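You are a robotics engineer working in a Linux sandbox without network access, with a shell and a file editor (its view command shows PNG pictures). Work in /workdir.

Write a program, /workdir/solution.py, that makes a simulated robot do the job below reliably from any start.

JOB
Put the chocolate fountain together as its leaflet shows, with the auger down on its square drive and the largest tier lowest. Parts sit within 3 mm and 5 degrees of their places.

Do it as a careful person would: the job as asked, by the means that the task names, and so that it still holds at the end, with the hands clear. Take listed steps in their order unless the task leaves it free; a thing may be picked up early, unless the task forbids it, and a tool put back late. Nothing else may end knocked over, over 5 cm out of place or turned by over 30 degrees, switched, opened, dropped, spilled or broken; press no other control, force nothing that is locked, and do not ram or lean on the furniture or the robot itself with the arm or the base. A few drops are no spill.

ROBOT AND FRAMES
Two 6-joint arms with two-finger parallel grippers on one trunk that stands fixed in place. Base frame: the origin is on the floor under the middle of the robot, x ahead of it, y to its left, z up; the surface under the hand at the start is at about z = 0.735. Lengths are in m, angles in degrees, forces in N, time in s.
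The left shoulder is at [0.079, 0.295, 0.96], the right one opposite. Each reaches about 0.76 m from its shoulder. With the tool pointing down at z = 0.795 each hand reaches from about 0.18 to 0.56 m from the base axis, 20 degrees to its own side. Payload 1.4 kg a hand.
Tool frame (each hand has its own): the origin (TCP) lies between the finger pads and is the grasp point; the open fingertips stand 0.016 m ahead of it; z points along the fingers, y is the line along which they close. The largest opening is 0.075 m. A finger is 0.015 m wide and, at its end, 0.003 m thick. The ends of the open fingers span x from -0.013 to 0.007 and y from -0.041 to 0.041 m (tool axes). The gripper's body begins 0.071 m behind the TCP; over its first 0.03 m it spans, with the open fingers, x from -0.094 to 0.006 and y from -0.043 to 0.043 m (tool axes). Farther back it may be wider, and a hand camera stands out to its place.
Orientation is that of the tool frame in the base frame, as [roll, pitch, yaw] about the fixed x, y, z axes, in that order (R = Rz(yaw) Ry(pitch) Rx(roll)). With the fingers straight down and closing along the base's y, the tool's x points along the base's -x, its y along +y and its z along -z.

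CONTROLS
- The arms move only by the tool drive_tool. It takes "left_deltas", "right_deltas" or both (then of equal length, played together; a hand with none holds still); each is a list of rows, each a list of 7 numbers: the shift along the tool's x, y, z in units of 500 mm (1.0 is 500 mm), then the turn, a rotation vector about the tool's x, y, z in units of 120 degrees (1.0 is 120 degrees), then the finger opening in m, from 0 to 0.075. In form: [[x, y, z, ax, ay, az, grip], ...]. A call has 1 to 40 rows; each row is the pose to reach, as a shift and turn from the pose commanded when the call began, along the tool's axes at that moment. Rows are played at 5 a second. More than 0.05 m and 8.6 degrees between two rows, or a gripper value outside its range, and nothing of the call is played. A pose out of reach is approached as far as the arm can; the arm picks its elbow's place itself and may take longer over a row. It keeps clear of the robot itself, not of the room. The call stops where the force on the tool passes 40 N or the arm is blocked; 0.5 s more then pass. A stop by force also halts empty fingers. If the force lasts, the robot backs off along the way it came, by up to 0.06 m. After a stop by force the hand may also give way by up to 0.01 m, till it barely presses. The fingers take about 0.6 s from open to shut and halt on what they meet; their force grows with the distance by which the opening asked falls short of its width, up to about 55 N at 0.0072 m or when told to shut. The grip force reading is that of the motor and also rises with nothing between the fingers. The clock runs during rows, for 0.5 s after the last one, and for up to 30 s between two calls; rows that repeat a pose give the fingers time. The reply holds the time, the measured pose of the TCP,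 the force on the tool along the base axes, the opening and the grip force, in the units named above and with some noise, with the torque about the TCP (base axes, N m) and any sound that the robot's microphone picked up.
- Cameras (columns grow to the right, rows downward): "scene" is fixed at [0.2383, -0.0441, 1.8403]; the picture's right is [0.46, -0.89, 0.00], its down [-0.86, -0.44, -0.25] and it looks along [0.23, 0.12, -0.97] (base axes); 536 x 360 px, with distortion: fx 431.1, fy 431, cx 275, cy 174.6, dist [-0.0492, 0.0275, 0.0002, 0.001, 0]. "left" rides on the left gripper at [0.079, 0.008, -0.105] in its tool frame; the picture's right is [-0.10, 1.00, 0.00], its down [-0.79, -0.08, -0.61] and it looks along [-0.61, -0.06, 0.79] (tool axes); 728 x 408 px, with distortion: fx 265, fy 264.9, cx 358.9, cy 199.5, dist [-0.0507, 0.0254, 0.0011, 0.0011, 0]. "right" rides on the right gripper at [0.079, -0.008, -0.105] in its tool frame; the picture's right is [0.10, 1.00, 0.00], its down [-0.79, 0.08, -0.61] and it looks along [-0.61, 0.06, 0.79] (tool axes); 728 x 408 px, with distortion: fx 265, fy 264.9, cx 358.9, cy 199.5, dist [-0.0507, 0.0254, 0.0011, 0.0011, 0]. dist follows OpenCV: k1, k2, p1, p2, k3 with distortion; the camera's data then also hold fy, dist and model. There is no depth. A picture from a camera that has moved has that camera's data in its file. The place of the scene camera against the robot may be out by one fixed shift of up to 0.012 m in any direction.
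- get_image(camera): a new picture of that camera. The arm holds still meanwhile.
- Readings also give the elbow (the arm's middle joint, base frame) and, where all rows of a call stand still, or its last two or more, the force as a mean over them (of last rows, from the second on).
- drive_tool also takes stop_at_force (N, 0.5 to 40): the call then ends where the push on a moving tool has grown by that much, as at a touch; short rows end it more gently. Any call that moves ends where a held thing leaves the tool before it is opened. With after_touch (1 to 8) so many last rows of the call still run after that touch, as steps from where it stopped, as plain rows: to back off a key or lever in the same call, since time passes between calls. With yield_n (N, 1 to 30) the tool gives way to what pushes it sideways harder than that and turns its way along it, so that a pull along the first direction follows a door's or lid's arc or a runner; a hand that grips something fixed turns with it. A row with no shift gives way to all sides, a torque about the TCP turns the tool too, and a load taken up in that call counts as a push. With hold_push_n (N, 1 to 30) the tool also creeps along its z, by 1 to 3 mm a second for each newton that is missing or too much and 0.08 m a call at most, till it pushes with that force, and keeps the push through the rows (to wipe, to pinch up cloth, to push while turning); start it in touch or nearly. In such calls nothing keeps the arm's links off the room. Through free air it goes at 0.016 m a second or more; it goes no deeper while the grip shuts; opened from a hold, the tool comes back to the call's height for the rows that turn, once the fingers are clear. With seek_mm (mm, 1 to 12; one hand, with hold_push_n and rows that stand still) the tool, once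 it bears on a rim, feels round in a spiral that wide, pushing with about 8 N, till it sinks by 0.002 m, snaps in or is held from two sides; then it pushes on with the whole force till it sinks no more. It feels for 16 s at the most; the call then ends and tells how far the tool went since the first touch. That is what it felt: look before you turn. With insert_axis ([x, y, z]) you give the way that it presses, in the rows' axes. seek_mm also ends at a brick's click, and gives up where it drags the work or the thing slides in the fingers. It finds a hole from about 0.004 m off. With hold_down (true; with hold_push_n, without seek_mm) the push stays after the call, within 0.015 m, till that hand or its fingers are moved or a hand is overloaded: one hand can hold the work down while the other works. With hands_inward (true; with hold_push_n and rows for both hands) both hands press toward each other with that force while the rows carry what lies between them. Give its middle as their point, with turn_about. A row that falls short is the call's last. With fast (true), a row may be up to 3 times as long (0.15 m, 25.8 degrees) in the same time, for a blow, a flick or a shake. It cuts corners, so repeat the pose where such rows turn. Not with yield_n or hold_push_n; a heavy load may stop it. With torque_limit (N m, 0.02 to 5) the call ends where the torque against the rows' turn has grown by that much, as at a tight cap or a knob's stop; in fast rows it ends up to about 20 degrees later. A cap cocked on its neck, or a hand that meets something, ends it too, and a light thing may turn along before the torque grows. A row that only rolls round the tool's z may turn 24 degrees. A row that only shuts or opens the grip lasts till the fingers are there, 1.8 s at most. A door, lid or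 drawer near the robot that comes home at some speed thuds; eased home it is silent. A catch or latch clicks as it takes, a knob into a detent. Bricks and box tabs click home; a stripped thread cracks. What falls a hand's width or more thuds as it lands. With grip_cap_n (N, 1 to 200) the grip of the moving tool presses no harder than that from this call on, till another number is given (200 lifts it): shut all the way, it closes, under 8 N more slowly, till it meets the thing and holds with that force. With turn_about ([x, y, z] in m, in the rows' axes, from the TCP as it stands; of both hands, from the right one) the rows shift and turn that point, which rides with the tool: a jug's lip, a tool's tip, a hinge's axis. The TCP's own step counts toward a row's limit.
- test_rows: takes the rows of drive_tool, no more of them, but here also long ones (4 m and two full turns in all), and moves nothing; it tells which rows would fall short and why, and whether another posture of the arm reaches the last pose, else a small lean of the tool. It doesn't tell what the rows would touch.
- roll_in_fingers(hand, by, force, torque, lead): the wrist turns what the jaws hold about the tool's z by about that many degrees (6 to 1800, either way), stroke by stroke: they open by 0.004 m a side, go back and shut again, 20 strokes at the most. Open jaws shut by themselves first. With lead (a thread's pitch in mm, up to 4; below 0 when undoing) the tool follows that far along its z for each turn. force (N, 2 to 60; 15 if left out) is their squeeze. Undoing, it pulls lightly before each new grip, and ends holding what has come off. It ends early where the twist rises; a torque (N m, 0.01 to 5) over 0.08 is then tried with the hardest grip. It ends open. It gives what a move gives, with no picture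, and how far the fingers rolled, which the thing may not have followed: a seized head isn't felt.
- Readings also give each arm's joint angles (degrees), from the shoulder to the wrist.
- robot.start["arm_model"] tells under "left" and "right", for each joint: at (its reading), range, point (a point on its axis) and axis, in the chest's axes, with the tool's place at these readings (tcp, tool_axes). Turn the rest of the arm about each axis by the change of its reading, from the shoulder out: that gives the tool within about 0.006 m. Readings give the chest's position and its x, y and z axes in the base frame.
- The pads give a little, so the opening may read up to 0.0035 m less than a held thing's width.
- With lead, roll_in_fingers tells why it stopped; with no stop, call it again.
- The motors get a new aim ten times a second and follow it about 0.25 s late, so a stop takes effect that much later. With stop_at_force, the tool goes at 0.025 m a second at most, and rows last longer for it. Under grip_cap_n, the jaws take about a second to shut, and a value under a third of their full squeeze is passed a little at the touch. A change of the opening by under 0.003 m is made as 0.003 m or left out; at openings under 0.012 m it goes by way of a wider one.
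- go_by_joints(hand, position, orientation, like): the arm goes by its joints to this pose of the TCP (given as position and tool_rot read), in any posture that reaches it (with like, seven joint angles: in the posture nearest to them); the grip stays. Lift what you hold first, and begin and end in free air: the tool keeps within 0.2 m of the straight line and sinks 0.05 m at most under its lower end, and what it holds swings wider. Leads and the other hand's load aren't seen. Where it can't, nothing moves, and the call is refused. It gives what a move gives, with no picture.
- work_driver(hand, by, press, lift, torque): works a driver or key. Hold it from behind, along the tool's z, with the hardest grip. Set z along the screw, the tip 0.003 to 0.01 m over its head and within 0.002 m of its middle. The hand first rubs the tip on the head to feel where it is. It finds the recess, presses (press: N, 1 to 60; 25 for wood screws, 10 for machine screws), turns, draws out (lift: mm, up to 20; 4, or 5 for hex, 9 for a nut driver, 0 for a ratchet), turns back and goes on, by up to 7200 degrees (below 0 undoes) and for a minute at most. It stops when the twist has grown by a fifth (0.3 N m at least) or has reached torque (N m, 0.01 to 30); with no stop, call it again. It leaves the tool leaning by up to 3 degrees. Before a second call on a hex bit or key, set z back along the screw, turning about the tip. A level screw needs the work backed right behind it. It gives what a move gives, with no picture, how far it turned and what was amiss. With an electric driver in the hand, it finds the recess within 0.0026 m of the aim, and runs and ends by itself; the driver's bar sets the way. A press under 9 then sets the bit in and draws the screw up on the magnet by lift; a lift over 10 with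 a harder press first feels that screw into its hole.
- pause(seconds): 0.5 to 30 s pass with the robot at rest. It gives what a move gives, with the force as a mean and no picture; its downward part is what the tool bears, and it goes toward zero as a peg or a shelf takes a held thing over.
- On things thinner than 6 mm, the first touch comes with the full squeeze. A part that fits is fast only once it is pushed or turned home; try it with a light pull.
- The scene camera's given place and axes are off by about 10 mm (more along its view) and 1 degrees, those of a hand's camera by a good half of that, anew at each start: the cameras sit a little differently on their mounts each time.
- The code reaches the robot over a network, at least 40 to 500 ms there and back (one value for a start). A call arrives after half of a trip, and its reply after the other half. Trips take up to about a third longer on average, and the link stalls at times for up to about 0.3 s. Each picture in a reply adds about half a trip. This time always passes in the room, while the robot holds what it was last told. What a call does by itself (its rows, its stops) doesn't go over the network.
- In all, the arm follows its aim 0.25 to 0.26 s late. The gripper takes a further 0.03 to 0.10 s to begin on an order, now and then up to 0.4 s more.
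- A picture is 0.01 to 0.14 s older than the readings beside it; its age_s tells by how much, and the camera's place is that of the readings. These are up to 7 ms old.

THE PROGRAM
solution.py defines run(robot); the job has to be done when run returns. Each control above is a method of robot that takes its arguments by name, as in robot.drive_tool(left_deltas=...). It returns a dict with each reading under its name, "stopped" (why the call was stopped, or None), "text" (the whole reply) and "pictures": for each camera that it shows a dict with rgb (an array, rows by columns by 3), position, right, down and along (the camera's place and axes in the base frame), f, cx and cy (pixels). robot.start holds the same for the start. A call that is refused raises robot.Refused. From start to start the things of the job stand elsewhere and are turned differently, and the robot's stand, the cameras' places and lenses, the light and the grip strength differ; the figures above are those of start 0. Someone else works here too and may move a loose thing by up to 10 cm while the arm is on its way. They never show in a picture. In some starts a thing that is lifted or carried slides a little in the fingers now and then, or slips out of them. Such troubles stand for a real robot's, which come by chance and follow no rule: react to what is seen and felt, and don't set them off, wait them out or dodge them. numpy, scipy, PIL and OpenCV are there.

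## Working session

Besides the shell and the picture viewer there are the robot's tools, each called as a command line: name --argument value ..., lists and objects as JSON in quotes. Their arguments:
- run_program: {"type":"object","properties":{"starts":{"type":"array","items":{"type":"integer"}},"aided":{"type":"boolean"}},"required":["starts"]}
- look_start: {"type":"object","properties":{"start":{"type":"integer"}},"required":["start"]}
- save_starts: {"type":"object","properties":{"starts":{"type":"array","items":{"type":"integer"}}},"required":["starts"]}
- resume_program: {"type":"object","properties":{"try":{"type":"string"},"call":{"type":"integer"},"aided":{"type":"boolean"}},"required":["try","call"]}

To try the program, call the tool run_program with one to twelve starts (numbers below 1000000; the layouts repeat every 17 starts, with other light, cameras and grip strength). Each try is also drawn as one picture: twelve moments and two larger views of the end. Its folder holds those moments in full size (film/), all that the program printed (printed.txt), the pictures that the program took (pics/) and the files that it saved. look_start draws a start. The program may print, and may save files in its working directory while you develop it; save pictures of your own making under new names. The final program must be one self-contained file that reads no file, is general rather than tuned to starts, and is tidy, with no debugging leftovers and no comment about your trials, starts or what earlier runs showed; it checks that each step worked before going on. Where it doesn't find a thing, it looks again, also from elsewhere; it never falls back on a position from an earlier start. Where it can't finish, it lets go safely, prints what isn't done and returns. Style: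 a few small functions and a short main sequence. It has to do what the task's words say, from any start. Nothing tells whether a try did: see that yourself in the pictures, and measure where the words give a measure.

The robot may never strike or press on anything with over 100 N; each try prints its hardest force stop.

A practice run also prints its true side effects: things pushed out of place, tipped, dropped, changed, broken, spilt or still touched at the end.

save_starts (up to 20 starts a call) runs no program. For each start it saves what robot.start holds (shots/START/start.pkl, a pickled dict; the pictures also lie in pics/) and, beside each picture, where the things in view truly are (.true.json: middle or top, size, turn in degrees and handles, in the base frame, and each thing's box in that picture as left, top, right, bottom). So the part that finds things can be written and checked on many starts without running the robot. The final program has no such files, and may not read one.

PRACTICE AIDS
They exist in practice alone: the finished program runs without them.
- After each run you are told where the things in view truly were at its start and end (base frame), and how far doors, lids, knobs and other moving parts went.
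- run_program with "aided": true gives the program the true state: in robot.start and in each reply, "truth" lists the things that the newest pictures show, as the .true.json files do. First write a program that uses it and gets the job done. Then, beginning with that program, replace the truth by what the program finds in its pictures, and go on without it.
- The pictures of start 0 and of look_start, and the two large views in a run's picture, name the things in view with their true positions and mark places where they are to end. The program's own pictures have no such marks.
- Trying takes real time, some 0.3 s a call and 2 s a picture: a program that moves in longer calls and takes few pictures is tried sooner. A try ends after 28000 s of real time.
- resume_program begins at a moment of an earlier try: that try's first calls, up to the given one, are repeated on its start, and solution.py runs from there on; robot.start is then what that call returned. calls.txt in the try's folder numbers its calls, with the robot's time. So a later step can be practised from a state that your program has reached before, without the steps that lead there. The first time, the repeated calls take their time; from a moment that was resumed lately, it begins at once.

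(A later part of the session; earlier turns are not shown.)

```bash
cd /workdir && cat src/3_vision.py src/4_world.py
```

```text
# ---------------------------------------------------------------- seeing

# Colours as ranges of warmth, log(r / b), of tint, log(r b / g g), and of brightness.
COLOURS = {"blue": [(-0.7, 0.04), (-0.25, 0.12), (15, 165)], "wood": [(0.38, 1.1), (-0.5, 0), (100, 999)],
           "red": [(0.55, 9), (0.45, 9), (30, 999)], "brown": [(0.45, 2.2), (-0.3, 0.5), (8, 110)],
           "gold": [(0.6, 9), (-9, -0.25), (25, 999)], "steel": [(-0.15, 0.38), (-0.25, 0.15), (60, 999)]}


class View:
    """A picture of a hand camera, prepared for finding edges and colours."""

    def __init__(self, arm, picture, reply):
        self.arm, self.reply, self.T = arm, reply, arm.camera.at()
        self.focal = np.array([picture["f"], picture.get("fy", picture["f"])])
        self.centre = np.array([picture["cx"], picture["cy"]])
        self.dist = np.array(picture.get("dist", np.zeros(5)))
        self.rgb = balanced(cv2.GaussianBlur(np.float32(picture["rgb"]), (0, 0), 0.7))
        self.image = 16 * np.sqrt(self.rgb + 8)
        gx, gy = (cv2.Sobel(self.image, cv2.CV_32F, *order) / 8 for order in ((1, 0), (0, 1)))
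        xx, yy, xy = (gx * gx).sum(2), (gy * gy).sum(2), (gx * gy).sum(2)
        edges = np.dstack([xx - yy, 2 * xy]) / (xx + yy + 100)[..., None]
        self.edges = [cv2.GaussianBlur(edges, (0, 0), blur) for blur in (2.5, 0.8)]
        r, g, b = np.log(self.rgb + 4).transpose(2, 0, 1)
        self.tints = np.dstack([r - b, r + b - 2 * g, self.rgb.mean(2)])
        self.by_mat = np.float32(cv2.blur(self.coloured("blue"), (25, 25)) > 0.04)

    def project(self, points):
        """Pixels of points that are given in the camera's frame."""
        x, y = (points[..., i] / np.maximum(points[..., 2], 1e-4) for i in (0, 1))
        r, (k1, k2, p1, p2, k3) = np.minimum(x * x + y * y, 3.5), self.dist
        gain = 1 + r * (k1 + r * (k2 + r * k3)) + 2 * (p1 * y + p2 * x)
        return np.stack([x * gain + p2 * r, y * gain + p1 * r], -1) * self.focal + self.centre

    def rays(self):
        """The directions of every fourth pixel."""
        pixels = np.mgrid[:self.rgb.shape[0]:4, :self.rgb.shape[1]:4][::-1].reshape(2, -1).T
        flat = cv2.undistortPoints(((pixels - self.centre) / self.focal)[:, None].copy(), np.eye(3), self.dist)[:, 0]
        return unit(np.c_[flat, np.ones(len(flat))])

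    def shows(self, points):
        pixels = self.project(points)
        return (points[:, 2] > 0.03) & (pixels > 3).all(1) & (pixels < np.array(self.rgb.shape[1::-1]) - 4).all(1)

    def normals(self, T, outline):
        pixels = self.project(apply(T, outline[:, :3]))
        way = unit(self.project(apply(T, outline[:, :3] + 1e-4 * outline[:, 3:])) - pixels)
        return pixels, way[:, ::-1] * (-1, 1)

    def coloured(self, colour):
        low, high = np.array(COLOURS[colour], float).T
        return cv2.inRange(self.tints, low, high) / np.float32(255)

    def nearest_edges(self, pixels, normals, reach, of_mat):
        """For each pixel, how far along its normal the best edge lies, and how clear that is (0 to 1)."""
        steps = np.arange(-reach - 1.5, reach + 1.6, 0.5)
        line = pixels[:, None] + steps[:, None] * normals[:, None]
        strip = sum(sample(self.image, line + aside * normals[:, None, ::-1] * (1, -1)) for aside in (-1.2, 0, 1.2))
        change = (strip[:, 2:] - strip[:, :-2]) / 3
        slope = (change @ (1, 0, -1) - 3) * sample(self.by_mat, line[:, 1:-1]) if of_mat else norm(change, axis=2)
        left, mid, right, steps = slope[:, :-2], slope[:, 1:-1], slope[:, 2:], steps[2:-2]
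        score = (mid >= left) * (mid > right) * np.clip(mid - 2, 0, 40) * np.exp(-0.5 * (steps / (0.6 * reach)) ** 2)
        best = np.arange(len(score)), score.argmax(1)
        a, b, c = left[best], mid[best], right[best]
        fine = np.clip(0.25 * (a - c) / np.minimum(a - 2 * b + c, -1e-6), -0.5, 0.5)
        return steps[best[1]] + fine, (score[best] > 0) * np.clip((b - 3) / 8, 0, 1)


def sample(image, pixels):
    return cv2.remap(image, np.float32(pixels), None, cv2.INTER_LINEAR)


def balanced(rgb):
    """The picture with its colours scaled so that the wooden table looks alike in any light."""
    r, g, b = rgb[::4, ::4].reshape(-1, 3).T + 1
    wood = (r > 1.1 * g) & (r < 1.45 * g) & (g > 1.2 * b) & (g < 1.9 * b) & (r > 0.7 * np.percentile(r, 97))
    return rgb * np.float32((232, 190, 133) / np.median([r[wood], g[wood], b[wood]], 1)) if wood.sum() > 300 else rgb


def search(sights, cov):
    """Random search for the nudge that lays a thing's outlines, given as (view, pose, outline), on the edges."""
    values, vectors = np.linalg.eigh(cov)
    root = vectors * np.sqrt(abs(values))
    ways = [view.normals(T, outline)[1] for view, T, outline in sights]
    ways = [np.c_[n[:, 0] ** 2 - n[:, 1] ** 2, 2 * n[:, 0] * n[:, 1]] for n in ways]
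    draws = RANDOM.normal(size=(700, 6)) * np.linspace(0, 2, 700)[:, None] ** 0.5
    for stage in range(7):
        nudges = draws @ root.T
        turns = Rotation.from_rotvec(-nudges[:, 3:]).as_matrix()
        score = sum((sample(view.edges[stage > 3], view.project(apply(T, outline[:, :3] @ turns + nudges[:, None, :3])))
                     * way).sum((1, 2)) for (view, T, outline), way in zip(sights, ways))
        score = score / (sum(map(len, ways)) + 5) - 0.003 * (draws ** 2).sum(1)
        best = draws[np.argsort(-score)[:12]]
        draws = np.vstack([best, np.repeat(best, 20, 0) + RANDOM.normal(size=(240, 6)) * 0.5 * 0.68 ** stage])
    return root @ best[0], score.max()


def seen_outline(view, shape, T, blockers, spacing):
    """The outline of a shape at pose T in the camera's frame, without what the blockers hide."""
    outline = shape.outline(inv(T)[:3, 3], spacing * max(norm(T[:3, 3]), 0.1) / view.focal[0])
    outline = outline[view.shows(apply(T, outline[:, :3]))]
    return outline[unhidden(view.T[:3, 3], apply(view.T @ T, outline[:, :3]), blockers)]


def unhidden(eye, points, blockers):
    free = np.ones(len(points), bool)
    for T, shape in blockers:
        back = inv(T)
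        free[free] = ~shape.hides(apply(back, eye), apply(back, points[free]))
    return free


def fit(view, shape, expected, cov, blockers):
    """Fits a shape's pose to the edges. Gives the matched share of its outline and what Belief.learn takes."""
    outline, nudge = seen_outline(view, shape, expected, blockers, 4), np.zeros(6)
    if len(outline) < 25:
        return None, None
    reaches = (60, 40, 24, 12, 6, 3, 2) if shape is MAT_EDGE else (4, 3, 2, 2)
    J = pixel_slopes(view, expected, outline)
    doubt = np.sqrt(((J @ cov) * J).sum(1).max())
    if shape is not MAT_EDGE and doubt > 2:
        nudge = search([(view, expected, outline[::1 + len(outline) // 100])], cov)[0]
    for reach in [r for r in reaches if r < 5 + 4 * doubt]:
        T = nudged(expected, nudge)
        if reach > 3:
            outline = seen_outline(view, shape, T, blockers, 3)
            if len(outline) < 25:
                return None, None
        miss, clear = view.nearest_edges(*view.normals(T, outline), reach, shape is MAT_EDGE)
        J, step = pixel_slopes(view, T, outline), np.zeros(6)
        for _ in range(5):
            weight = clear / (1 + ((miss - J @ step) / (0.35 * reach)) ** 2) ** 2 * 100 / (len(outline) + 60)
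            info, pull = J.T @ (J * weight[:, None]), J.T @ (weight * miss)
            step = np.linalg.solve(np.eye(6) + cov @ info, cov @ pull - nudge)
        nudge = nudge + step
    return np.mean(clear * (abs(miss - J @ step) < 1)), (T, info, pull)


def pixel_slopes(view, T, outline):
    """How each outline pixel moves along its normal when the pose is nudged."""
    points, (pixels, normals) = outline[:, :3], view.normals(T, outline)
    G = np.column_stack([((view.project(apply(T, points + d)) - pixels) * normals).sum(1) for d in 1e-5 * np.eye(3)])
    return np.c_[G, np.cross(points, G)] / 1e-5


GRID = np.stack(np.meshgrid(np.arange(0.1, 0.85, 0.005), np.arange(-0.75, 0.75, 0.005), indexing="ij"), -1)


def plan_view(views, images, height):
    """The mean of some images, one for each view, on a level plane over the table."""
    points = np.c_[GRID.reshape(-1, 2), np.full(GRID[..., 0].size, height)]
    total, count = 0, 0.3
    for view, image in zip(views, images):
        local = apply(inv(view.T), points)
        pixels = view.project(local).reshape(GRID.shape)
        weight = sample(view.free, pixels / 4) * (view.shows(local) * 0.16 / (local ** 2).sum(1)).reshape(GRID.shape[:2])
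        total, count = total + weight * sample(image, pixels), count + weight
    return total / count


def contrast(view, part, T):
    """How much more of a part's colour lies just inside its silhouette than just outside."""
    hull = cv2.convexHull(np.float32(view.project(apply(T, part.shape.cloud))))[:, 0]
    rings = hull.mean(0) + np.multiply.outer([0.6, 0.75, 0.9, 1.12, 1.2, 1.28], hull - hull.mean(0))
    free = sample(view.free, rings / 4).reshape(2, -1)
    seen = sample(view.coloured(part.colour) * view.stands_out, rings).reshape(2, -1)
    inside, outside = (seen * free).sum(1) / (free.sum(1) + 3)
    return inside - outside


def spots(views, part, ground):
    """The places on the table that show a part's colour best."""
    seen = plan_view(views, [v.coloured(part.colour) * v.stands_out for v in views], BOARD + 0.4 * part.shape.height)
    size = min(part.shape.radius, 0.05) / 0.005
    blobs = (cv2.GaussianBlur(seen, (0, 0), 0.6 * size) - cv2.GaussianBlur(seen, (0, 0), 1.5 * size)) * ground
    peaks = (blobs == cv2.dilate(blobs, np.ones((7, 7)))) & (blobs > 0.03)
    return GRID[peaks][np.argsort(-blobs[peaks])[:10]]


# ---------------------------------------------------------------- the robot and its table

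# The parts in the leaflet's order, each with the height of its foot in the fountain (mm) and its weight.
STACK = [("base", BASE, "red", 0, 0), ("basin", BASIN, "steel", 50, 1.6), ("auger", AUGER, "steel", 62, 0.3),
         ("lower tube", TUBE, "brown", 72, 0.3), ("large tier", LARGE, "steel", 90, 0.7),
         ("middle tube", TUBE, "brown", 122, 0.3), ("medium tier", MEDIUM, "steel", 140, 0.5),
         ("upper tube", TUBE, "brown", 172, 0.3), ("small tier", SMALL, "steel", 190, 0.4),
         ("crown", CROWN, "gold", 222, 0.3)]
HOLDER = pose((0.09, 0.125, 0)), box((-21, 21), (-21, 21), (0, 24))


class World:
    """The robot, what is believed about it and the parts, and the looks that correct this."""

    def __init__(self, robot):
        self.robot, self.belief = robot, Belief()
        self.arms = [Arm(self.belief, side) for side in ("left", "right")]
        self.mat = Part(self.belief, "mat", MAT_EDGE, "blue", 0, 0)
        self.parts = [Part(self.belief, *row) for row in STACK]
        self.base, self.basin, self.auger = self.parts[:3]
        self.read(robot.start)

    def read(self, reply):
        self.reply = reply
        for arm in self.arms:
            arm.read(reply)

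    def other(self, arm):
        return self.arms[arm is self.arms[0]]

    def known(self):
        return [part for part in self.parts if part.known]

    def hands(self, view):
        """The robot's bodies that may stand in a picture."""
        return [body for arm in self.arms for body in arm.bodies(arm.joints(), arm.gap)
                if arm is not view.arm or body[1] is not CAMERA]

    def things(self, but=None):
        return [(self.mat.at() @ HOLDER[0], HOLDER[1])] + [(p.at(), p.shape) for p in self.known() if p is not but]

    def snap(self, arm):
        view = View(arm, self.robot.get_image(camera=arm.side)["pictures"][arm.side], self.reply)
        view.hands = self.hands(view)
        view.free = unhidden(view.T[:3, 3], apply(view.T, 0.4 * view.rays()), view.hands).astype("f").reshape(len(view.rgb[::4]), -1)
        return view

    def measure(self, view, frame, shape, need=0.45):
        """Fits a shape in a picture and learns from it if enough of its outline matches. Gives that share."""
        camera = view.arm.camera
        expected, H = self.belief.between(camera, frame)
        blockers = [] if shape is OPEN_FINGERS else view.hands + self.things(frame)
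        share, result = fit(view, shape, expected, H @ self.belief.P @ H.T, blockers)
        if share and share > need:
            self.belief.learn(camera, frame, *result)
            view.T, view.hands = camera.at(), self.hands(view)
        return share

    def study(self, view):
        """Learns from all that a picture shows, and notes for each part how well it matched."""
        self.read(view.reply)
        view.T, view.hands = view.arm.camera.at(), self.hands(view)
        view.match = {self.mat: self.measure(view, self.mat, MAT_EDGE, 0.35)}
        for part in self.known():
            if norm(part.at()[:3, 3] - view.T[:3, 3]) < 0.55:
                view.match[part] = self.measure(view, part, part.shape)
        return view

    def look(self, arm):
        return self.study(self.snap(arm))

    def calibrate(self, views):
        """Finds the mat, and the errors of the arms and cameras from the mat's and the fingers' outlines."""
        size = tuple(int(2 * half / 0.005) for half in MAT[::-1])
        blue = cv2.blur(plan_view(views, [v.coloured("blue") for v in views], BOARD), size, borderType=cv2.BORDER_CONSTANT)
        middle = GRID.reshape(-1, 2)[cv2.GaussianBlur(blue, (0, 0), 6).argmax()]
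        self.mat.put(None, pose((*middle, BOARD)), spread(30, 0, 0, 2))
        doubts = self.belief.P
        for _ in range(2):
            self.belief.P = doubts.copy()
            for view in views:
                self.measure(view, view.arm, OPEN_FINGERS)
                self.study(view)

    def on_board(self, point, margin=0.0):
        return (abs(apply(inv(self.mat.at()), point))[:2] < MAT + 0.008 - margin).all()

    def guesses(self, views, part, ground):
        """Poses in which a part may be, judged by colour alone."""
        if part.shape is AUGER:
            yield self.mat.at() @ HOLDER[0]
            return
        for x, y in spots(views, part, ground):
            ground = BOARD if self.on_board(np.array([x, y, BOARD])) else TABLE
            yield pose((x, y, ground))
            if part.shape is TUBE:
                for heading in np.arange(0, 360, 30) * DEG:
                    yield pose((x, y, ground + 0.02), UP * heading) @ pose((-0.03, 0, 0), (0, np.pi / 2, 0))

    def judge(self, views, part, guess):
        """The best pose near a guess, and how well the pictures' edges agree with it."""
        sights = [(view, inv(view.T) @ guess) for view in sorted(views, key=lambda v: norm(v.T[:3, 3] - guess[:3, 3]))]
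        sights = [(view, T, seen_outline(view, part.shape, T, view.hands + self.things(), 4))
                  for view, T in sights if view.shows(T[None, :3, 3])]
        sights = [(view, T, line[::1 + len(line) // 70]) for view, T, line in sights if len(line) > 25][:4]
        if not sights:
            return 0, guess
        flat = guess[2, 2] > 0.9 and self.on_board(guess[:3, 3], 0.025)
        sd = spread(1, 0, 0.5, 0) if part.shape is AUGER else spread(10, 1, 1, 0) if flat else spread(8, 6, 7, 0)
        nudge, score = search(sights, np.diag(sd ** 2))
        colour = np.mean([contrast(view, part, nudged(T, nudge)) for view, T, _ in sights])
        return score * (1.5 if part.shape is AUGER else np.sqrt(max(colour, 0))), nudged(guess, nudge)

    def find(self, views):
        """Looks for the parts that aren't known in the given pictures."""
        for view in views:
            T = inv(self.mat.at()) @ view.T
            rays = view.rays() @ T[:3, :3].T
            off_mat = (abs(T[:2, 3] + rays[:, :2] * T[2, 3] / np.maximum(-rays[:, 2:], 1e-3)) > MAT - 0.004).any(1)
            off_mat = cv2.resize(np.float32(off_mat).reshape(view.free.shape), view.rgb.shape[1::-1])
            view.stands_out = 1 - view.coloured("blue") - view.coloured("wood") * off_mat
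        ground = cv2.GaussianBlur(plan_view(views, [1 - view.stands_out for view in views], TABLE), (0, 0), 4)
        ground = np.minimum(2 * cv2.morphologyEx(ground, cv2.MORPH_CLOSE, np.ones((51, 51))), 1) ** 2
        missing = {part.shape: part for part in self.parts if not part.known}
        found = [(*self.judge(views, part, guess), shape)
                 for shape, part in missing.items() for guess in self.guesses(views, part, ground)]
        self.found = found
        for score, T, shape in sorted(found, key=lambda f: -f[0]):
            part = next((p for p in self.parts if p.shape is shape and not p.known), None)
            taken = any(norm(middle(T, shape) - middle(p.at(), p.shape)) < max(shape.radius, p.shape.radius, 0.03)
                        for p in self.known())
            if part and score > 0.19 and not taken:
                self.rest(part, T)

    def rest(self, part, T):
        """Notes that a part rests near a pose: flat on the board, or else leaning or lying."""
        part.known = True
        if T[2, 2] > np.cos(8 * DEG) and self.on_board(T[:3, 3], 0.015):
            part.put(None, pose((*T[:2, 3], BOARD), UP * np.arctan2(T[1, 0], T[0, 0])), spread(3, 0.2, 0.3, 1))
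        else:
            part.put(None, T, spread(3, 3, 4, 1))


def middle(T, shape):
    return apply(T, UP * shape.height / 2)
```

```bash
cd /workdir && cat src/5_motion.py src/6_job.py
```

```text
# ---------------------------------------------------------------- moving

TRUNK = box((-200, 165), (-465, 465), (0, 880))
FURNITURE = [box((-900, 900), (-1500, 1500), (-200, -12)), box((-167, 167), (-382, 382), (-200, 0))]
LEAFLET = Convex((x, y, z) for x, z in ((183, -12), (340, 255), (520, 255), (520, -12)) for y in (-320, 320))
STIFFNESS = np.array([80, 80, 80, 10, 10, 10])
SHAKE = np.outer([0.6, -0.6, 0.5, -0.5, 0.4, -0.3, 0.2, 0], [0.4, 0.4, 0.4, 1, 1, 1]) * DEG


class Trouble(Exception):
    """A step didn't work out."""


class Obstacles:
    """What an arm has to keep clear of; a part that it handles is left out."""

    def __init__(self, world, arm, but=None, other_at=None):
        mat, other = world.mat.at(), world.other(arm)
        self.arm, self.solids = arm, [(inv(mat), solid) for solid in [LEAFLET, *FURNITURE]]
        self.solids.append((arm.root.local @ inv(arm.root.at()), TRUNK))
        clouds = [apply(T, shape.cloud) for T, shape in world.things(but)]
        for q in [other.joints()] if other_at is None else other_at:
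            clouds += [apply(T, body.cloud) for T, body in other.bodies(q, OPEN)]
        self.cloud = np.vstack(clouds)

    def clearance(self, q, gap, load=None):
        """The least distance of the arm, and of a load given as (pose in the hand, shape), from all this."""
        bodies = self.arm.bodies(q, gap)
        if load:
            bodies.append((self.arm.tool(q) @ load[0], load[1].hull))
        own = np.vstack([apply(T, body.corners) for T, body in bodies])
        return min([body.distance(inv(T), self.cloud) for T, body in bodies]
                   + [solid.distance(back, own) for back, solid in self.solids])


def in_steps(arm, corners, shift, turn):
    """Joint angles on straight lines between the corners, at most a shift and a turn of the tool apart."""
    path = []
    for a, b in zip(corners, corners[1:]):
        probes = [arm.tool(q) for q in np.linspace(a, b, 7)]
        moves = 6 * np.array([offset(*pair) for pair in zip(probes, probes[1:])])
        count = max(norm(moves[:, :3], axis=1).max() / shift, norm(moves[:, 3:], axis=1).max() / turn)
        path += list(np.linspace(a, b, int(count) + 2)[1:])
    return path


def drive(world, arm, corners, pace=0.035):
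    """Leads an arm through true joint angles. Gives whether it got through without a stop."""
    droop = (arm.held.weight if arm.held else 0) / STIFFNESS
    aims = [q - arm.error(arm.levers(q)) - droop * arm.levers(q) + arm.lead for q in corners] or [arm.aim]
    aims = in_steps(arm, [arm.aim, *aims], pace, min(7.5, 220 * pace) * DEG)
    for first in range(0, len(aims), 40):
        start, *poses = [arm.chain(q, arm.root.local)[6] for q in [arm.aim, *aims[first:first + 40]]]
        rows = [[*offset(start, T) / np.repeat([0.5, 120 * DEG], 3), arm.grip] for T in poses]
        world.read(world.robot.drive_tool(**{arm.side + "_deltas": np.array(rows).tolist()}))
        arm.aim = aims[first:first + 40][-1]
        if world.reply["stopped"] or abs(arm.aim - arm.q).max() > 10 * DEG:
            arm.aim, arm.lead = arm.q, np.zeros(6)
            return False
    return True


def reach(arm, T):
    q = arm.solve(T)
    if q is None:
        raise Trouble("a pose is out of reach")
    return q


def slide(world, arm, T, start=None, pace=0.01, shake=0.0):
    """Moves the tool along a straight line; a fading shake near the end frees the joints from friction."""
    start = arm.at() if start is None else start
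    way = offset(start, T)
    shares = np.linspace(0, 1, int(norm(way[:3]) / pace) + 2)[1:]
    line = np.array([reach(arm, nudged(start, share * way)) for share in [*shares, *[1] * (len(SHAKE) - len(shares))]])
    line[-len(SHAKE):] += shake * SHAKE
    if not drive(world, arm, line):
        raise Trouble("the hand met something")
    return line[-1] - arm.joints()


def settle(world, arm, T, within, point=np.zeros(3), tries=4):
    """Brings a point of the tool to its place at pose T, learning how far the command has to lead."""
    for _ in range(tries):
        near = norm(offset(arm.at(), T)[:3]) < 0.02
        miss = slide(world, arm, T, T if near else None, shake=1.0)
        arm.lead = np.clip(arm.lead + 0.4 * near * miss, -DEG, DEG)
        if norm((apply(T, point) - apply(arm.at(), point)) * (1, 1, 0.6)) < within:
            break


def travel(world, arm, T):
    """Takes the tool to a pose by a way that is clear of everything."""
    ends, obstacles = [arm.joints(), reach(arm, T)], Obstacles(world, arm, arm.held)
    load = arm.held and (inv(arm.at()) @ arm.held.at(), arm.held.shape)
    gap = arm.gap if arm.held else max(arm.gap, arm.grip)
    rooms = [obstacles.clearance(q, gap, load) - 2 * MM for q in ends]

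    def clear(q):
        need = min(0.03, *(room + 0.03 * norm(q - end) for room, end in zip(rooms, ends)))
        return obstacles.clearance(q, gap, load) > need

    for attempt in range(600):
        scale = min(1, attempt / 60)
        shifts = [scale * (RANDOM.normal(size=3) * 0.07 * scale + UP * RANDOM.uniform(0, 0.3)) for _ in ends]
        turns = RANDOM.normal(size=(2, 3)) * 0.3 * scale ** 2
        vias = [arm.solve(pose(shift) @ arm.tool(q) @ pose(turn=turn)) for shift, turn, q in zip(shifts, turns, ends)]
        corners = [q for q in vias if q is not None] + ends[1:]
        if all(map(clear, RANDOM.permutation(in_steps(arm, ends[:1] + corners, 0.02, 5 * DEG)))):
            if not drive(world, arm, corners, 0.028 if arm.held else 0.04):
                raise Trouble("the arm was stopped on its way")
            return
    raise Trouble("no clear way was found")


def set_grip(world, arm, gap):
    arm.grip = gap
    drive(world, arm, [])


def park(world, arm):
    T = hand_pose((0.30, 0.44 * arm.sign, 1.06), 0, 20 * DEG)
    if norm(offset(arm.at(), T)[:3]) > 0.03:
        travel(world, arm, T)


def hand_pose(point, heading, tilt):
    """The tool at a point, its fingers swung from straight down by tilt toward a heading."""
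    return pose(point, UP * heading) @ pose(turn=(0, np.pi - tilt, 0))


def viewpoint(world, arm, points, apart=(), other_at=None, steep=0.6, but=None):
    """The best tool pose, and its merit, from which to see some points, unlike the given ways of looking."""
    target, obstacles, other = points.mean(0), Obstacles(world, arm, other_at=other_at), world.other(arm)
    blockers = world.things(but) + [b for q in (other_at or [])[:1] for b in other.bodies(q, 0.04)]
    options = []
    for heading, tilt, far, aside in product(range(-180, 180, 15), range(-15, 61, 15), (0.2, 0.25, 0.31), (-0.5, 0, 0.5)):
        T = hand_pose(target, heading * DEG, tilt * DEG)
        way = unit(np.array([-0.36, aside, 1]))
        T = T @ pose(-far * way - arm.camera.local[:3, 3])
        way = T[:3, :3] @ way
        merit = (-3 * far - abs(way[2] + steep) - 0.2 * abs(aside)
                 - sum((unit(way[:2]) @ unit(a[:2])) ** 2 for a in apart))
        options.append((merit, T))
    for merit, T in sorted(options, key=lambda option: -option[0]):
        q = arm.solve(T)
        if (q is not None and arm.room(q) > 5 * DEG and obstacles.clearance(q, OPEN) > 0.035
                and unhidden((T @ arm.camera.local)[:3, 3], points, blockers).mean() > 0.6):
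            return merit, T
    return -np.inf, None


# ---------------------------------------------------------------- planning grips

# Where a part is pinched: height on its axis and width there.
GRIPS = {BASIN: (0.013, 0.040), AUGER: (0.161, 0.0094), TUBE: (0.046, 0.0324), CROWN: (0.021, 0.0554),
         LARGE: (0.0275, 0.042), MEDIUM: (0.0275, 0.042), SMALL: (0.0275, 0.042)}
PINCH = 0.011
HOVER = 0.06
HEADINGS = np.arange(0, 360, 10) * DEG
TILTS = np.r_[-60:45:5, 45:66:2.5] * DEG


def gripping(T, shape, heading, tilt):
    """The tool's pose when it pinches a part that is at pose T."""
    return T @ hand_pose(UP * GRIPS[shape][0], heading, tilt) @ pose(-UP * PINCH)


def opening(shape):
    return min(OPEN, GRIPS[shape][1] + 0.028)


def best_grips(world, arm, part, T, lifts, tilts=TILTS):
    """For each tilt, the cost and tool pose of the best pinch of a part at pose T that can also be lifted."""
    obstacles, best = Obstacles(world, arm, part, []), {}
    for tilt, heading in product(tilts, HEADINGS):
        tool = gripping(T, part.shape, heading, tilt)
        if tool[2, 2] > -0.3 or arm.solve(tool) is None:
            continue
        qs = [arm.solve(pose(UP * lift) @ tool) for lift in (0, *lifts)]
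        if any(q is None for q in qs):
            continue
        room = obstacles.clearance(qs[0], opening(part.shape))
        if room > 1.5 * MM:
            cost = 0.008 / min(room, 0.025) + 8 * DEG / min(map(arm.room, qs)) + 0.4 * (qs[0][4] - np.pi / 2) ** 2
            kind = tilt, round(heading / DEG) % 90 * (part.shape is AUGER)
            if cost < best.get(kind, [np.inf])[0] and obstacles.clearance(qs[1], opening(part.shape)) > 4 * MM:
                best[kind] = cost, tool
    return best


def seat(world, part):
    return world.base.at() @ pose(UP * part.level)


def entry(world, part):
    """How far above its seat a part is clear of the fountain."""
    top = max(p.level + p.shape.height for p in world.parts if p.placed)
    return max(top, 0.08) - part.level + 0.014


def plan(world, part):
    options = []
    for arm in world.arms:
        puts = best_grips(world, arm, part, seat(world, part), (0.04, entry(world, part) + 0.005), TILTS[TILTS > 0.2])
        picks = best_grips(world, arm, part, part.at(), (0.04, HOVER), {tilt for tilt, _ in puts})
        options += [(puts[k][0] + picks[k][0] + 1.5 * (k[0] - 0.75) ** 2, arm, picks[k][1], puts[k][1]) for k in picks if k in puts]
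    if not options:
        raise Trouble("no grip was found")
    return min(options, key=lambda option: option[0])[1:]


# ---------------------------------------------------------------- the job

SURVEY = [(0.33, 0.42, 1.0, -75, 0), (0.40, 0.14, 1.0, -50, 20), (0.42, 0.30, 1.0, 0, 8),
          (0.33, 0.25, 1.0, 60, 0), (0.27, 0.22, 1.01, 0, 0)]


def survey(world):
    views = []
    for arm in world.arms:
        park(world, world.other(arm))
        for x, y, z, heading, tilt in SURVEY:
            travel(world, arm, hand_pose((x, y * arm.sign, z), heading * arm.sign * DEG, tilt * DEG))
            views.append(world.snap(arm))
    world.calibrate(views)
    for _ in range(2):
        world.find(views)
        for view in views:
            world.study(view)
    world.base.placed = True


def pick(world, arm, part, tool):
    grip = inv(part.at()) @ tool
    arm.grip = opening(part.shape)
    travel(world, arm, pose(UP * HOVER) @ tool)
    world.look(arm)
    settle(world, arm, pose(UP * 0.012) @ part.at() @ grip, 2 * MM)
    world.look(arm)
    settle(world, arm, part.at() @ grip, 1.2 * MM)
    set_grip(world, arm, 0.0)
    arm.held = part
    part.put(arm, part.at(), spread(1.5, 1.5, 2, 1))
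    world.look(arm)
    slide(world, arm, pose(UP * HOVER) @ arm.at())
    world.look(arm)


def holding(arm, tool, T):
    """The pose, near that of tool, at which the held part has the foot and the axis of T."""
    grip = inv(arm.at()) @ arm.held.at()
    there = tool @ grip
    there = pose(turn=np.cross(there[:3, 2], T[:3, 2])) @ there
    there[:3, 3] = T[:3, 3]
    if arm.held.shape is AUGER:
        there = there @ pose(turn=UP * ((offset(there, T)[5] + np.pi / 4) % (np.pi / 2) - np.pi / 4))
    return there @ inv(grip)


def lower(world, arm, tool, eyes):
    """Lowers the held part onto its seat. Where it catches, it is lifted a little and aimed anew."""
    part = arm.held

    def height():
        return (part.at() - seat(world, part))[2, 3]

    def aimed(level):
        return holding(arm, tool, pose(aside + UP * level) @ seat(world, part))

    level = height()
    for attempt in range(8):
        aside = RANDOM.normal(size=3) * (1, 1, 0) * min(attempt * 0.3, 1) * MM
        for eye in eyes:
            world.look(eye)
        settle(world, arm, aimed(level), 1 * MM, (inv(arm.at()) @ part.at())[:3, 3])
        while height() - level < 6 * MM:
            level -= 5 * MM
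            slide(world, arm, aimed(level), aimed(level + 5 * MM), 0.6 * MM, 0.8)
        if height() < 2.5 * MM:
            return
        level = height() + 4 * MM
    raise Trouble("it doesn't go down")
```

```bash
cd /workdir && cat dev/hooks.py dev/dbg.py dev/x1.py dev/x3.py dev/mkresume.py dev/ov.py dev/mock.py dev/t2.py; cat tmp/m.py
```

```text
# ---- debug hooks
import pickle,time,traceback,os
DBG=dict(n=0,log=[],calls=0,truth={},t0=time.time())
def note_truth(o):
    for t in o.get('truth') or []:
        if 'board' in t['name'] or 'leaflet' in t['name']: continue
        k=(t['name'],tuple(t['centre']),t['tilt'],t['yaw'] if t['name'] in('auger','fountain base') else 0)
        if k not in DBG['truth']: DBG['truth'][k]=1;print('      TRUTH',*k,t['foot_top_z'])
_snap=World.snap
def snap(self,arm):
    g=self.robot.get_image;got=[]
    class P:
        def get_image(_,camera): got.append(g(camera=camera));return got[0]
    r=self.robot;self.robot=P();v=_snap(self,arm);self.robot=r;DBG['calls']+=1
    v.n=DBG['n'];DBG['n']+=1;note_truth(got[0])
    os.makedirs('v',exist_ok=True)
    pickle.dump(dict(side=arm.side,pic=got[0]['pictures'][arm.side],truth=got[0].get('truth'),read={k:x for k,x in self.reply.items() if k not in('pictures','truth','arm_model')},state=dump(self)),open('v%03d.pkl'%v.n,'wb'))
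    return v
World.snap=snap
def frames_of(w): return [w.mat,*w.parts]
def dump(w):
    F=[None,*w.arms,*frames_of(w)]
    return dict(x=w.belief.x.copy(),P=w.belief.P.copy(),calls=DBG['calls'],parts=[(F.index(p.parent),p.local,p.known,p.placed) for p in frames_of(w)],arms=[(a.q,a.aim,a.lead,a.grip,F.index(a.held)) for a in w.arms])
def restore(w,d):
    F=[None,*w.arms,*frames_of(w)];w.belief.x=d['x'].copy();w.belief.P=d['P'].copy()
    for p,(i,l,k,pl) in zip(frames_of(w),d['parts']): p.parent,p.local,p.known,p.placed=F[i],l,k,pl
    for a,(q,aim,lead,g,h) in zip(w.arms,d['arms']): a.q,a.aim,a.lead,a.grip,a.held=q,aim,lead,g,F[h];a.lever=a.levers(q)
def rel(w,p):
    T=inv(w.base.at()@pose(UP*p.level))@p.at();R=w.base.at()[:3,:3]
    return '%s@%s t%s'%(p.name,(R@T[:3,3]/MM).round(1),((R@T[:3,2])[:2]/DEG).round(1))
_look=World.look
def look(self,arm,*a,**k):
    T0=arm.at();H=[(x,x.held,inv(x.at())@x.held.at()) for x in self.arms if x.held]
    try:
        v=_look(self,arm,*a,**k)
    except Trouble as e:
        print('    look',DBG['n']-1,'raised',e);raise
    print('    look',v.n,arm.side[0],'c%d'%DBG['calls'],' '.join('%s:%d'%(p.name[:4],m*100) for p,m in v.match.items() if m is not None),'d',((arm.at()-T0)[:3,3]/MM).round(1),*['%s dh%s'%(rel(self,p),(offset(G,inv(x.at())@p.at())[:5]/[MM,MM,MM,DEG,DEG]).round(1)) for x,p,G in H])
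    cv2.imwrite('o%03d.jpg'%v.n,draw(self,v,1.5,v.n)[:,:,::-1])
    return v
World.look=look
_drive=drive
def drive(world,arm,corners,*a,**k):
    r=_drive(world,arm,corners,*a,**k);o=world.reply;DBG['calls']+=1
    e=((arm.at()-arm.tool(corners[-1]))[:3,3]/MM).round(1) if len(corners) else ''
    print('  drive',arm.side[0],'t%.0f/%.0f'%(o['clock'],time.time()-DBG['t0']),(arm.at()[:3,3]/MM).round().astype(int),'err',e,'F',np.round(o[arm.side+'_wrist_force']).astype(int),'g%.1f/%.0f'%(arm.gap/MM,o[arm.side+'_finger_force']),rel(world,arm.held) if arm.held and norm(arm.held.at()[:2,3]-world.base.at()[:2,3])<0.03 else '',o['stopped'] or '','' if r else 'FAIL',*[l for l in o['text'].split('\n') if 'sound' in l or 'short' in l or 'heard' in l])
    note_truth(o)
    return r
np.set_printoptions(precision=2,suppress=True,linewidth=200)
def draw(w,view,k=1,txt=''):
    im=cv2.resize(np.uint8(view.rgb.clip(0,255)),None,fx=k,fy=k,interpolation=cv2.INTER_CUBIC)
    for p in [w.mat]+w.known():
        T=inv(view.T)@p.at();o=seen_outline(view,p.shape,T,view.hands+w.things(p),4);m=getattr(view,'match',{}).get(p)
        col=(0,160,255) if m is None else (0,255,0) if m>0.45 else (255,0,255)
        for u in view.project(apply(T,o[:,:3])): cv2.circle(im,tuple(np.round(((u+.5)*k-.5)*16).astype(int)),10,col,-1,cv2.LINE_AA,4)
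    im=np.ascontiguousarray(im[::-1,::-1]);cv2.putText(im,str(txt),(5,20),0,0.6,(0,255,255),2)
    return im
def truth_name(p): return {'base':'fountain base'}.get(p.name,'tower tube' if 'tube' in p.name else p.name)
def release(w,arm,part):
    T=part.at();arm.held=None;set_grip(w,arm,opening(part.shape));part.put(w.base,T,spread(1.5,3,2,1));part.placed=True
    w.look(arm);w.look(w.other(arm));print(rel(w,part))
    slide(w,arm,pose(UP*0.05)@arm.at())
def watch(w,arm,part,put):
    o=w.other(arm);qs=[arm.solve(pose(UP*h)@put) for h in (0,entry(w,part)/2,entry(w,part))]
    top=w.parts[w.parts.index(part)-1]
    m,T=viewpoint(w,o,apply(seat(w,part),part.shape.cloud),[put[:3,2]],qs+[arm.joints()],0.45,part)
    print('watch',m)
    travel(w,o,T)
def run(robot):
    w=World(robot)
    w.mat.put(None,pose((0.3,0,BOARD)),np.zeros(6))
    survey(w);print([p.name for p in w.parts if not p.known])
    for part,hs in((w.basin,(34,20,14,6,0,-2)),(w.auger,(26,20,15,10))):
        arm,tool,put=plan(w,part);park(w,w.other(arm));pick(w,arm,part,tool)
        watch(w,arm,part,put)
        travel(w,arm,holding(arm,put,pose(UP*entry(w,part))@seat(w,part)))
        for h in hs:
            w.look(arm);w.look(w.other(arm))
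            T=holding(arm,put,pose(UP*h*MM)@seat(w,part));pt=(inv(arm.at())@part.at())[:3,3]
            if h>19 or h==14:settle(w,arm,T,0.8*MM,pt)
            else:slide(w,arm,T,0.003)
        if part is w.basin: release(w,arm,part)
    w.look(arm);w.look(w.other(arm))
def release(w,arm,part):
    T=part.at();arm.held=None;set_grip(w,arm,opening(part.shape));part.put(w.base,T,spread(1.5,3,2,1));part.placed=True
    w.look(arm);w.look(w.other(arm));print(rel(w,part))
    slide(w,arm,pose(UP*0.05)@arm.at())
def watch(w,arm,part,put):
    o=w.other(arm);qs=[arm.solve(pose(UP*h)@put) for h in (0,entry(w,part)/2,entry(w,part))]
    top=w.parts[w.parts.index(part)-1]
    m,T=viewpoint(w,o,apply(seat(w,part),part.shape.cloud),[put[:3,2]],qs+[arm.joints()],0.45,part)
    print('watch',m)
    travel(w,o,T)
def run(robot):
    w=resumed(robot);arm=w.arms[0];arm.lead*=0
    lower(w,arm,arm.at(),w.arms);release(w,arm,w.basin)
    for part in w.parts[2:]:
        arm,tool,put=plan(w,part);print('PLAN',part.name,arm.side,np.degrees(np.arccos(-put[2,2])));park(w,w.other(arm));pick(w,arm,part,tool)
        watch(w,arm,part,put)
        travel(w,arm,holding(arm,put,pose(UP*entry(w,part))@seat(w,part)))
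        lower(w,arm,put,w.arms);release(w,arm,part)
import sys,pickle,base64,zlib
e=pickle.load(open('runs/%s/v%03d.pkl'%(sys.argv[1],int(sys.argv[2])),'rb'));d=e['state']
open('tmp/state.py','w').write('import base64,zlib\nSTATE=pickle.loads(zlib.decompress(base64.b64decode(%r)))\n'%base64.b64encode(zlib.compress(pickle.dumps(d)))+'''def resumed(robot):
    w=World(robot);restore(w,STATE);DBG['calls']=STATE['calls'];DBG['n']=%d;return w
'''%(int(sys.argv[2])+1))
print('call',d['calls'])
import sys,cv2,numpy as np
sys.path.insert(0,'dev');from show import sheet
run=sys.argv[1];k=float(sys.argv[3]) if len(sys.argv)>3 else 0.667
ims=[cv2.imread(f'{run}/o{i:03d}.jpg') for i in eval(sys.argv[2])]
crop=eval(sys.argv[4]) if len(sys.argv)>4 else (0,0,1092,612)
ims=[cv2.resize(i[crop[1]:crop[3],crop[0]:crop[2],::-1],None,fx=k,fy=k,interpolation=cv2.INTER_AREA if k<1 else cv2.INTER_CUBIC) for i in ims if i is not None]
sheet(ims,max(1,min(len(ims),1500//ims[0].shape[1])))
import sys,pickle,json,glob,time
class Mock:
    class Refused(Exception): pass
    def __init__(s,start):
        s.start=pickle.load(open(f'shots/{start}/start.pkl','rb'));s.o={k:v for k,v in s.start.items() if k!='pictures'}
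        B=Belief();s.A={k:Arm(B,k) for k in('left','right')};s.n=0;s.rows=0
        for a in s.A.values(): a.read(s.start);a.room=lambda q:min((q-LIMITS[:,0]).min(),(LIMITS[:,1]-q).min())+2*DEG
    def drive_tool(s,**k):
        for side,a in s.A.items():
            rows=k.get(side+'_deltas')
            if rows is None: continue
            assert len(rows)<=40;T0=P=a.tool(a.q);s.n+=1;s.rows+=len(rows)
            for r in rows:
                T=nudged(T0,np.array(r[:6])*np.repeat([.5,120*DEG],3));d=offset(P,T);P=T
                assert norm(d[:3])<0.05 and norm(d[3:])<8.6*DEG,d
                q=a.solve(T);assert q is not None;a.q=q
            R=np.vstack([np.zeros(7),rows]);assert norm(np.diff(R[:,3:6],axis=0),axis=1).max()*120<8.6,'rotvec step'
            s.o[side+'_joint angles']=list(np.insert(a.q/DEG,2,0));s.o[side+'_finger_gap']=rows[-1][6] or s.width(side)
        s.o['stopped']=None;s.o['text']='';return dict(s.o)
    def width(s,side): return 0.04
def truth_world(start,rng=None):
    r=Mock(start);w=World(r)
    T=json.load(open(glob.glob(f'shots/{start}/pics/*scene.true.json')[0]));T=T if isinstance(T,list) else T.get('things',T)
    b=[t for t in T if 'board' in t['name']][0];w.mat.put(None,pose((*b['centre'][:2],BOARD)),np.zeros(6));w.mat.known=True
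    for t in T:
        for p in w.parts:
            if truth_name(p)==t['name'] and not p.known:
                c=np.array(t['centre']);X=pose((*c[:2],BOARD))
                if t['tilt']>60: X=pose(c,UP*{3:60,10:100,16:90}[start]*DEG)@pose((-.03,0,0),(0,np.pi/2,0))
                elif t['tilt']>5: X=pose(c,(-np.sign(c[1])*t['tilt']*DEG,0,0))@pose((0,0,-.016))
                p.put(None,X,np.zeros(6));p.known=True;break
    w.base.placed=True
    return r,w
import sys,pickle,time
exec(''.join(open(f'src/{n}.py').read() for n in('1_geom','2_belief','3_vision','4_world'))+open('dev/dbg.py').read())
sys.path.insert(0,'dev');from show import sheet
class Fake:
    def __init__(s,L): s.start=L[0]['read']
    def get_image(s,camera): return {'pictures':{camera:s.e['pic']}}
def load(run,L=None):
    L=L or pickle.load(open(f'{run}/log.pkl','rb'));r=Fake(L);w=World(r);V=[]
    for e in L:
        r.e=e;w.read(e['read']);V.append(w.snap(w.arms[e['side']=='right']))
    t=time.time();w.calibrate(V);t1=time.time();w.find(V);t2=time.time()
    for _ in range(2):
        for v in V: w.study(v)
    print(run,'time %.1f %.1f %.1f'%(t1-t,t2-t1,time.time()-t2),'mat',np.array([v.match[w.mat] or 0 for v in V]))
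    return L,w,V
if __name__=='__main__':
  for s in sys.argv[1:]:
    L,w,V=load(f'runs/008_start{s}')
    TR={(t['name'],tuple(t['centre'])):t for e in L for t in e['truth']}.values()
    pairs=[(p,min((t for t in TR if t['name']==truth_name(p)),key=lambda t:norm(t['centre']-middle(p.at(),p.shape)))) for p in w.known()]
    A=np.array([middle(p.at(),p.shape) for p,t in pairs]);Bq=np.array([t['centre'] for p,t in pairs]);d=Bq-A;m=np.median(d,0);m[2]=0;d-=m;c=np.cross(UP,A-A.mean(0));g=norm(d,axis=1)<0.02;d-=c*(c[g]*d[g]).sum()/(c[g]**2).sum();d[:,:2]-=np.median(d,0)[:2]
    for (p,t),e in zip(pairs,d):
        sc=sorted([(round(float(f[0]),2)) for f in w.found if f[2] is p.shape and norm(f[1][:3,3]-p.at()[:3,3])<0.02])[-1:]
        al=max([0]+[f[0] for f in w.found if f[2] is p.shape and all(norm(f[1][:3,3]-q.at()[:3,3])>0.02 for q in w.known() if q.shape is p.shape)])
        print('  %s'%p.name[:5],'%.1f'%(norm(e[:2])/MM),'t%.0f/%d'%(np.degrees(np.arccos(p.at()[2,2])),t['tilt']) if t['tilt'] or p.at()[2,2]<.999 else '',sc,'%.2f'%al,end=';')
    print('  auger',[round(float(f[0]),2) for f in w.found if f[2] is AUGER],'missing',[p.name for p in w.parts if not p.known])
    sheet([draw(w,v) for v in V[0:10:3]],2)
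exec(open('solution.py').read());exec(open('dev/mock.py').read())
r,w=truth_world(11)
World.look=lambda s,a:None;World.snap=lambda s,a:None;World.calibrate=World.find=World.study=lambda s,a:None
_W=World;World=lambda r:w;w.mat.put=lambda *a:None
t=time.time();run(r);print(time.time()-t)
```

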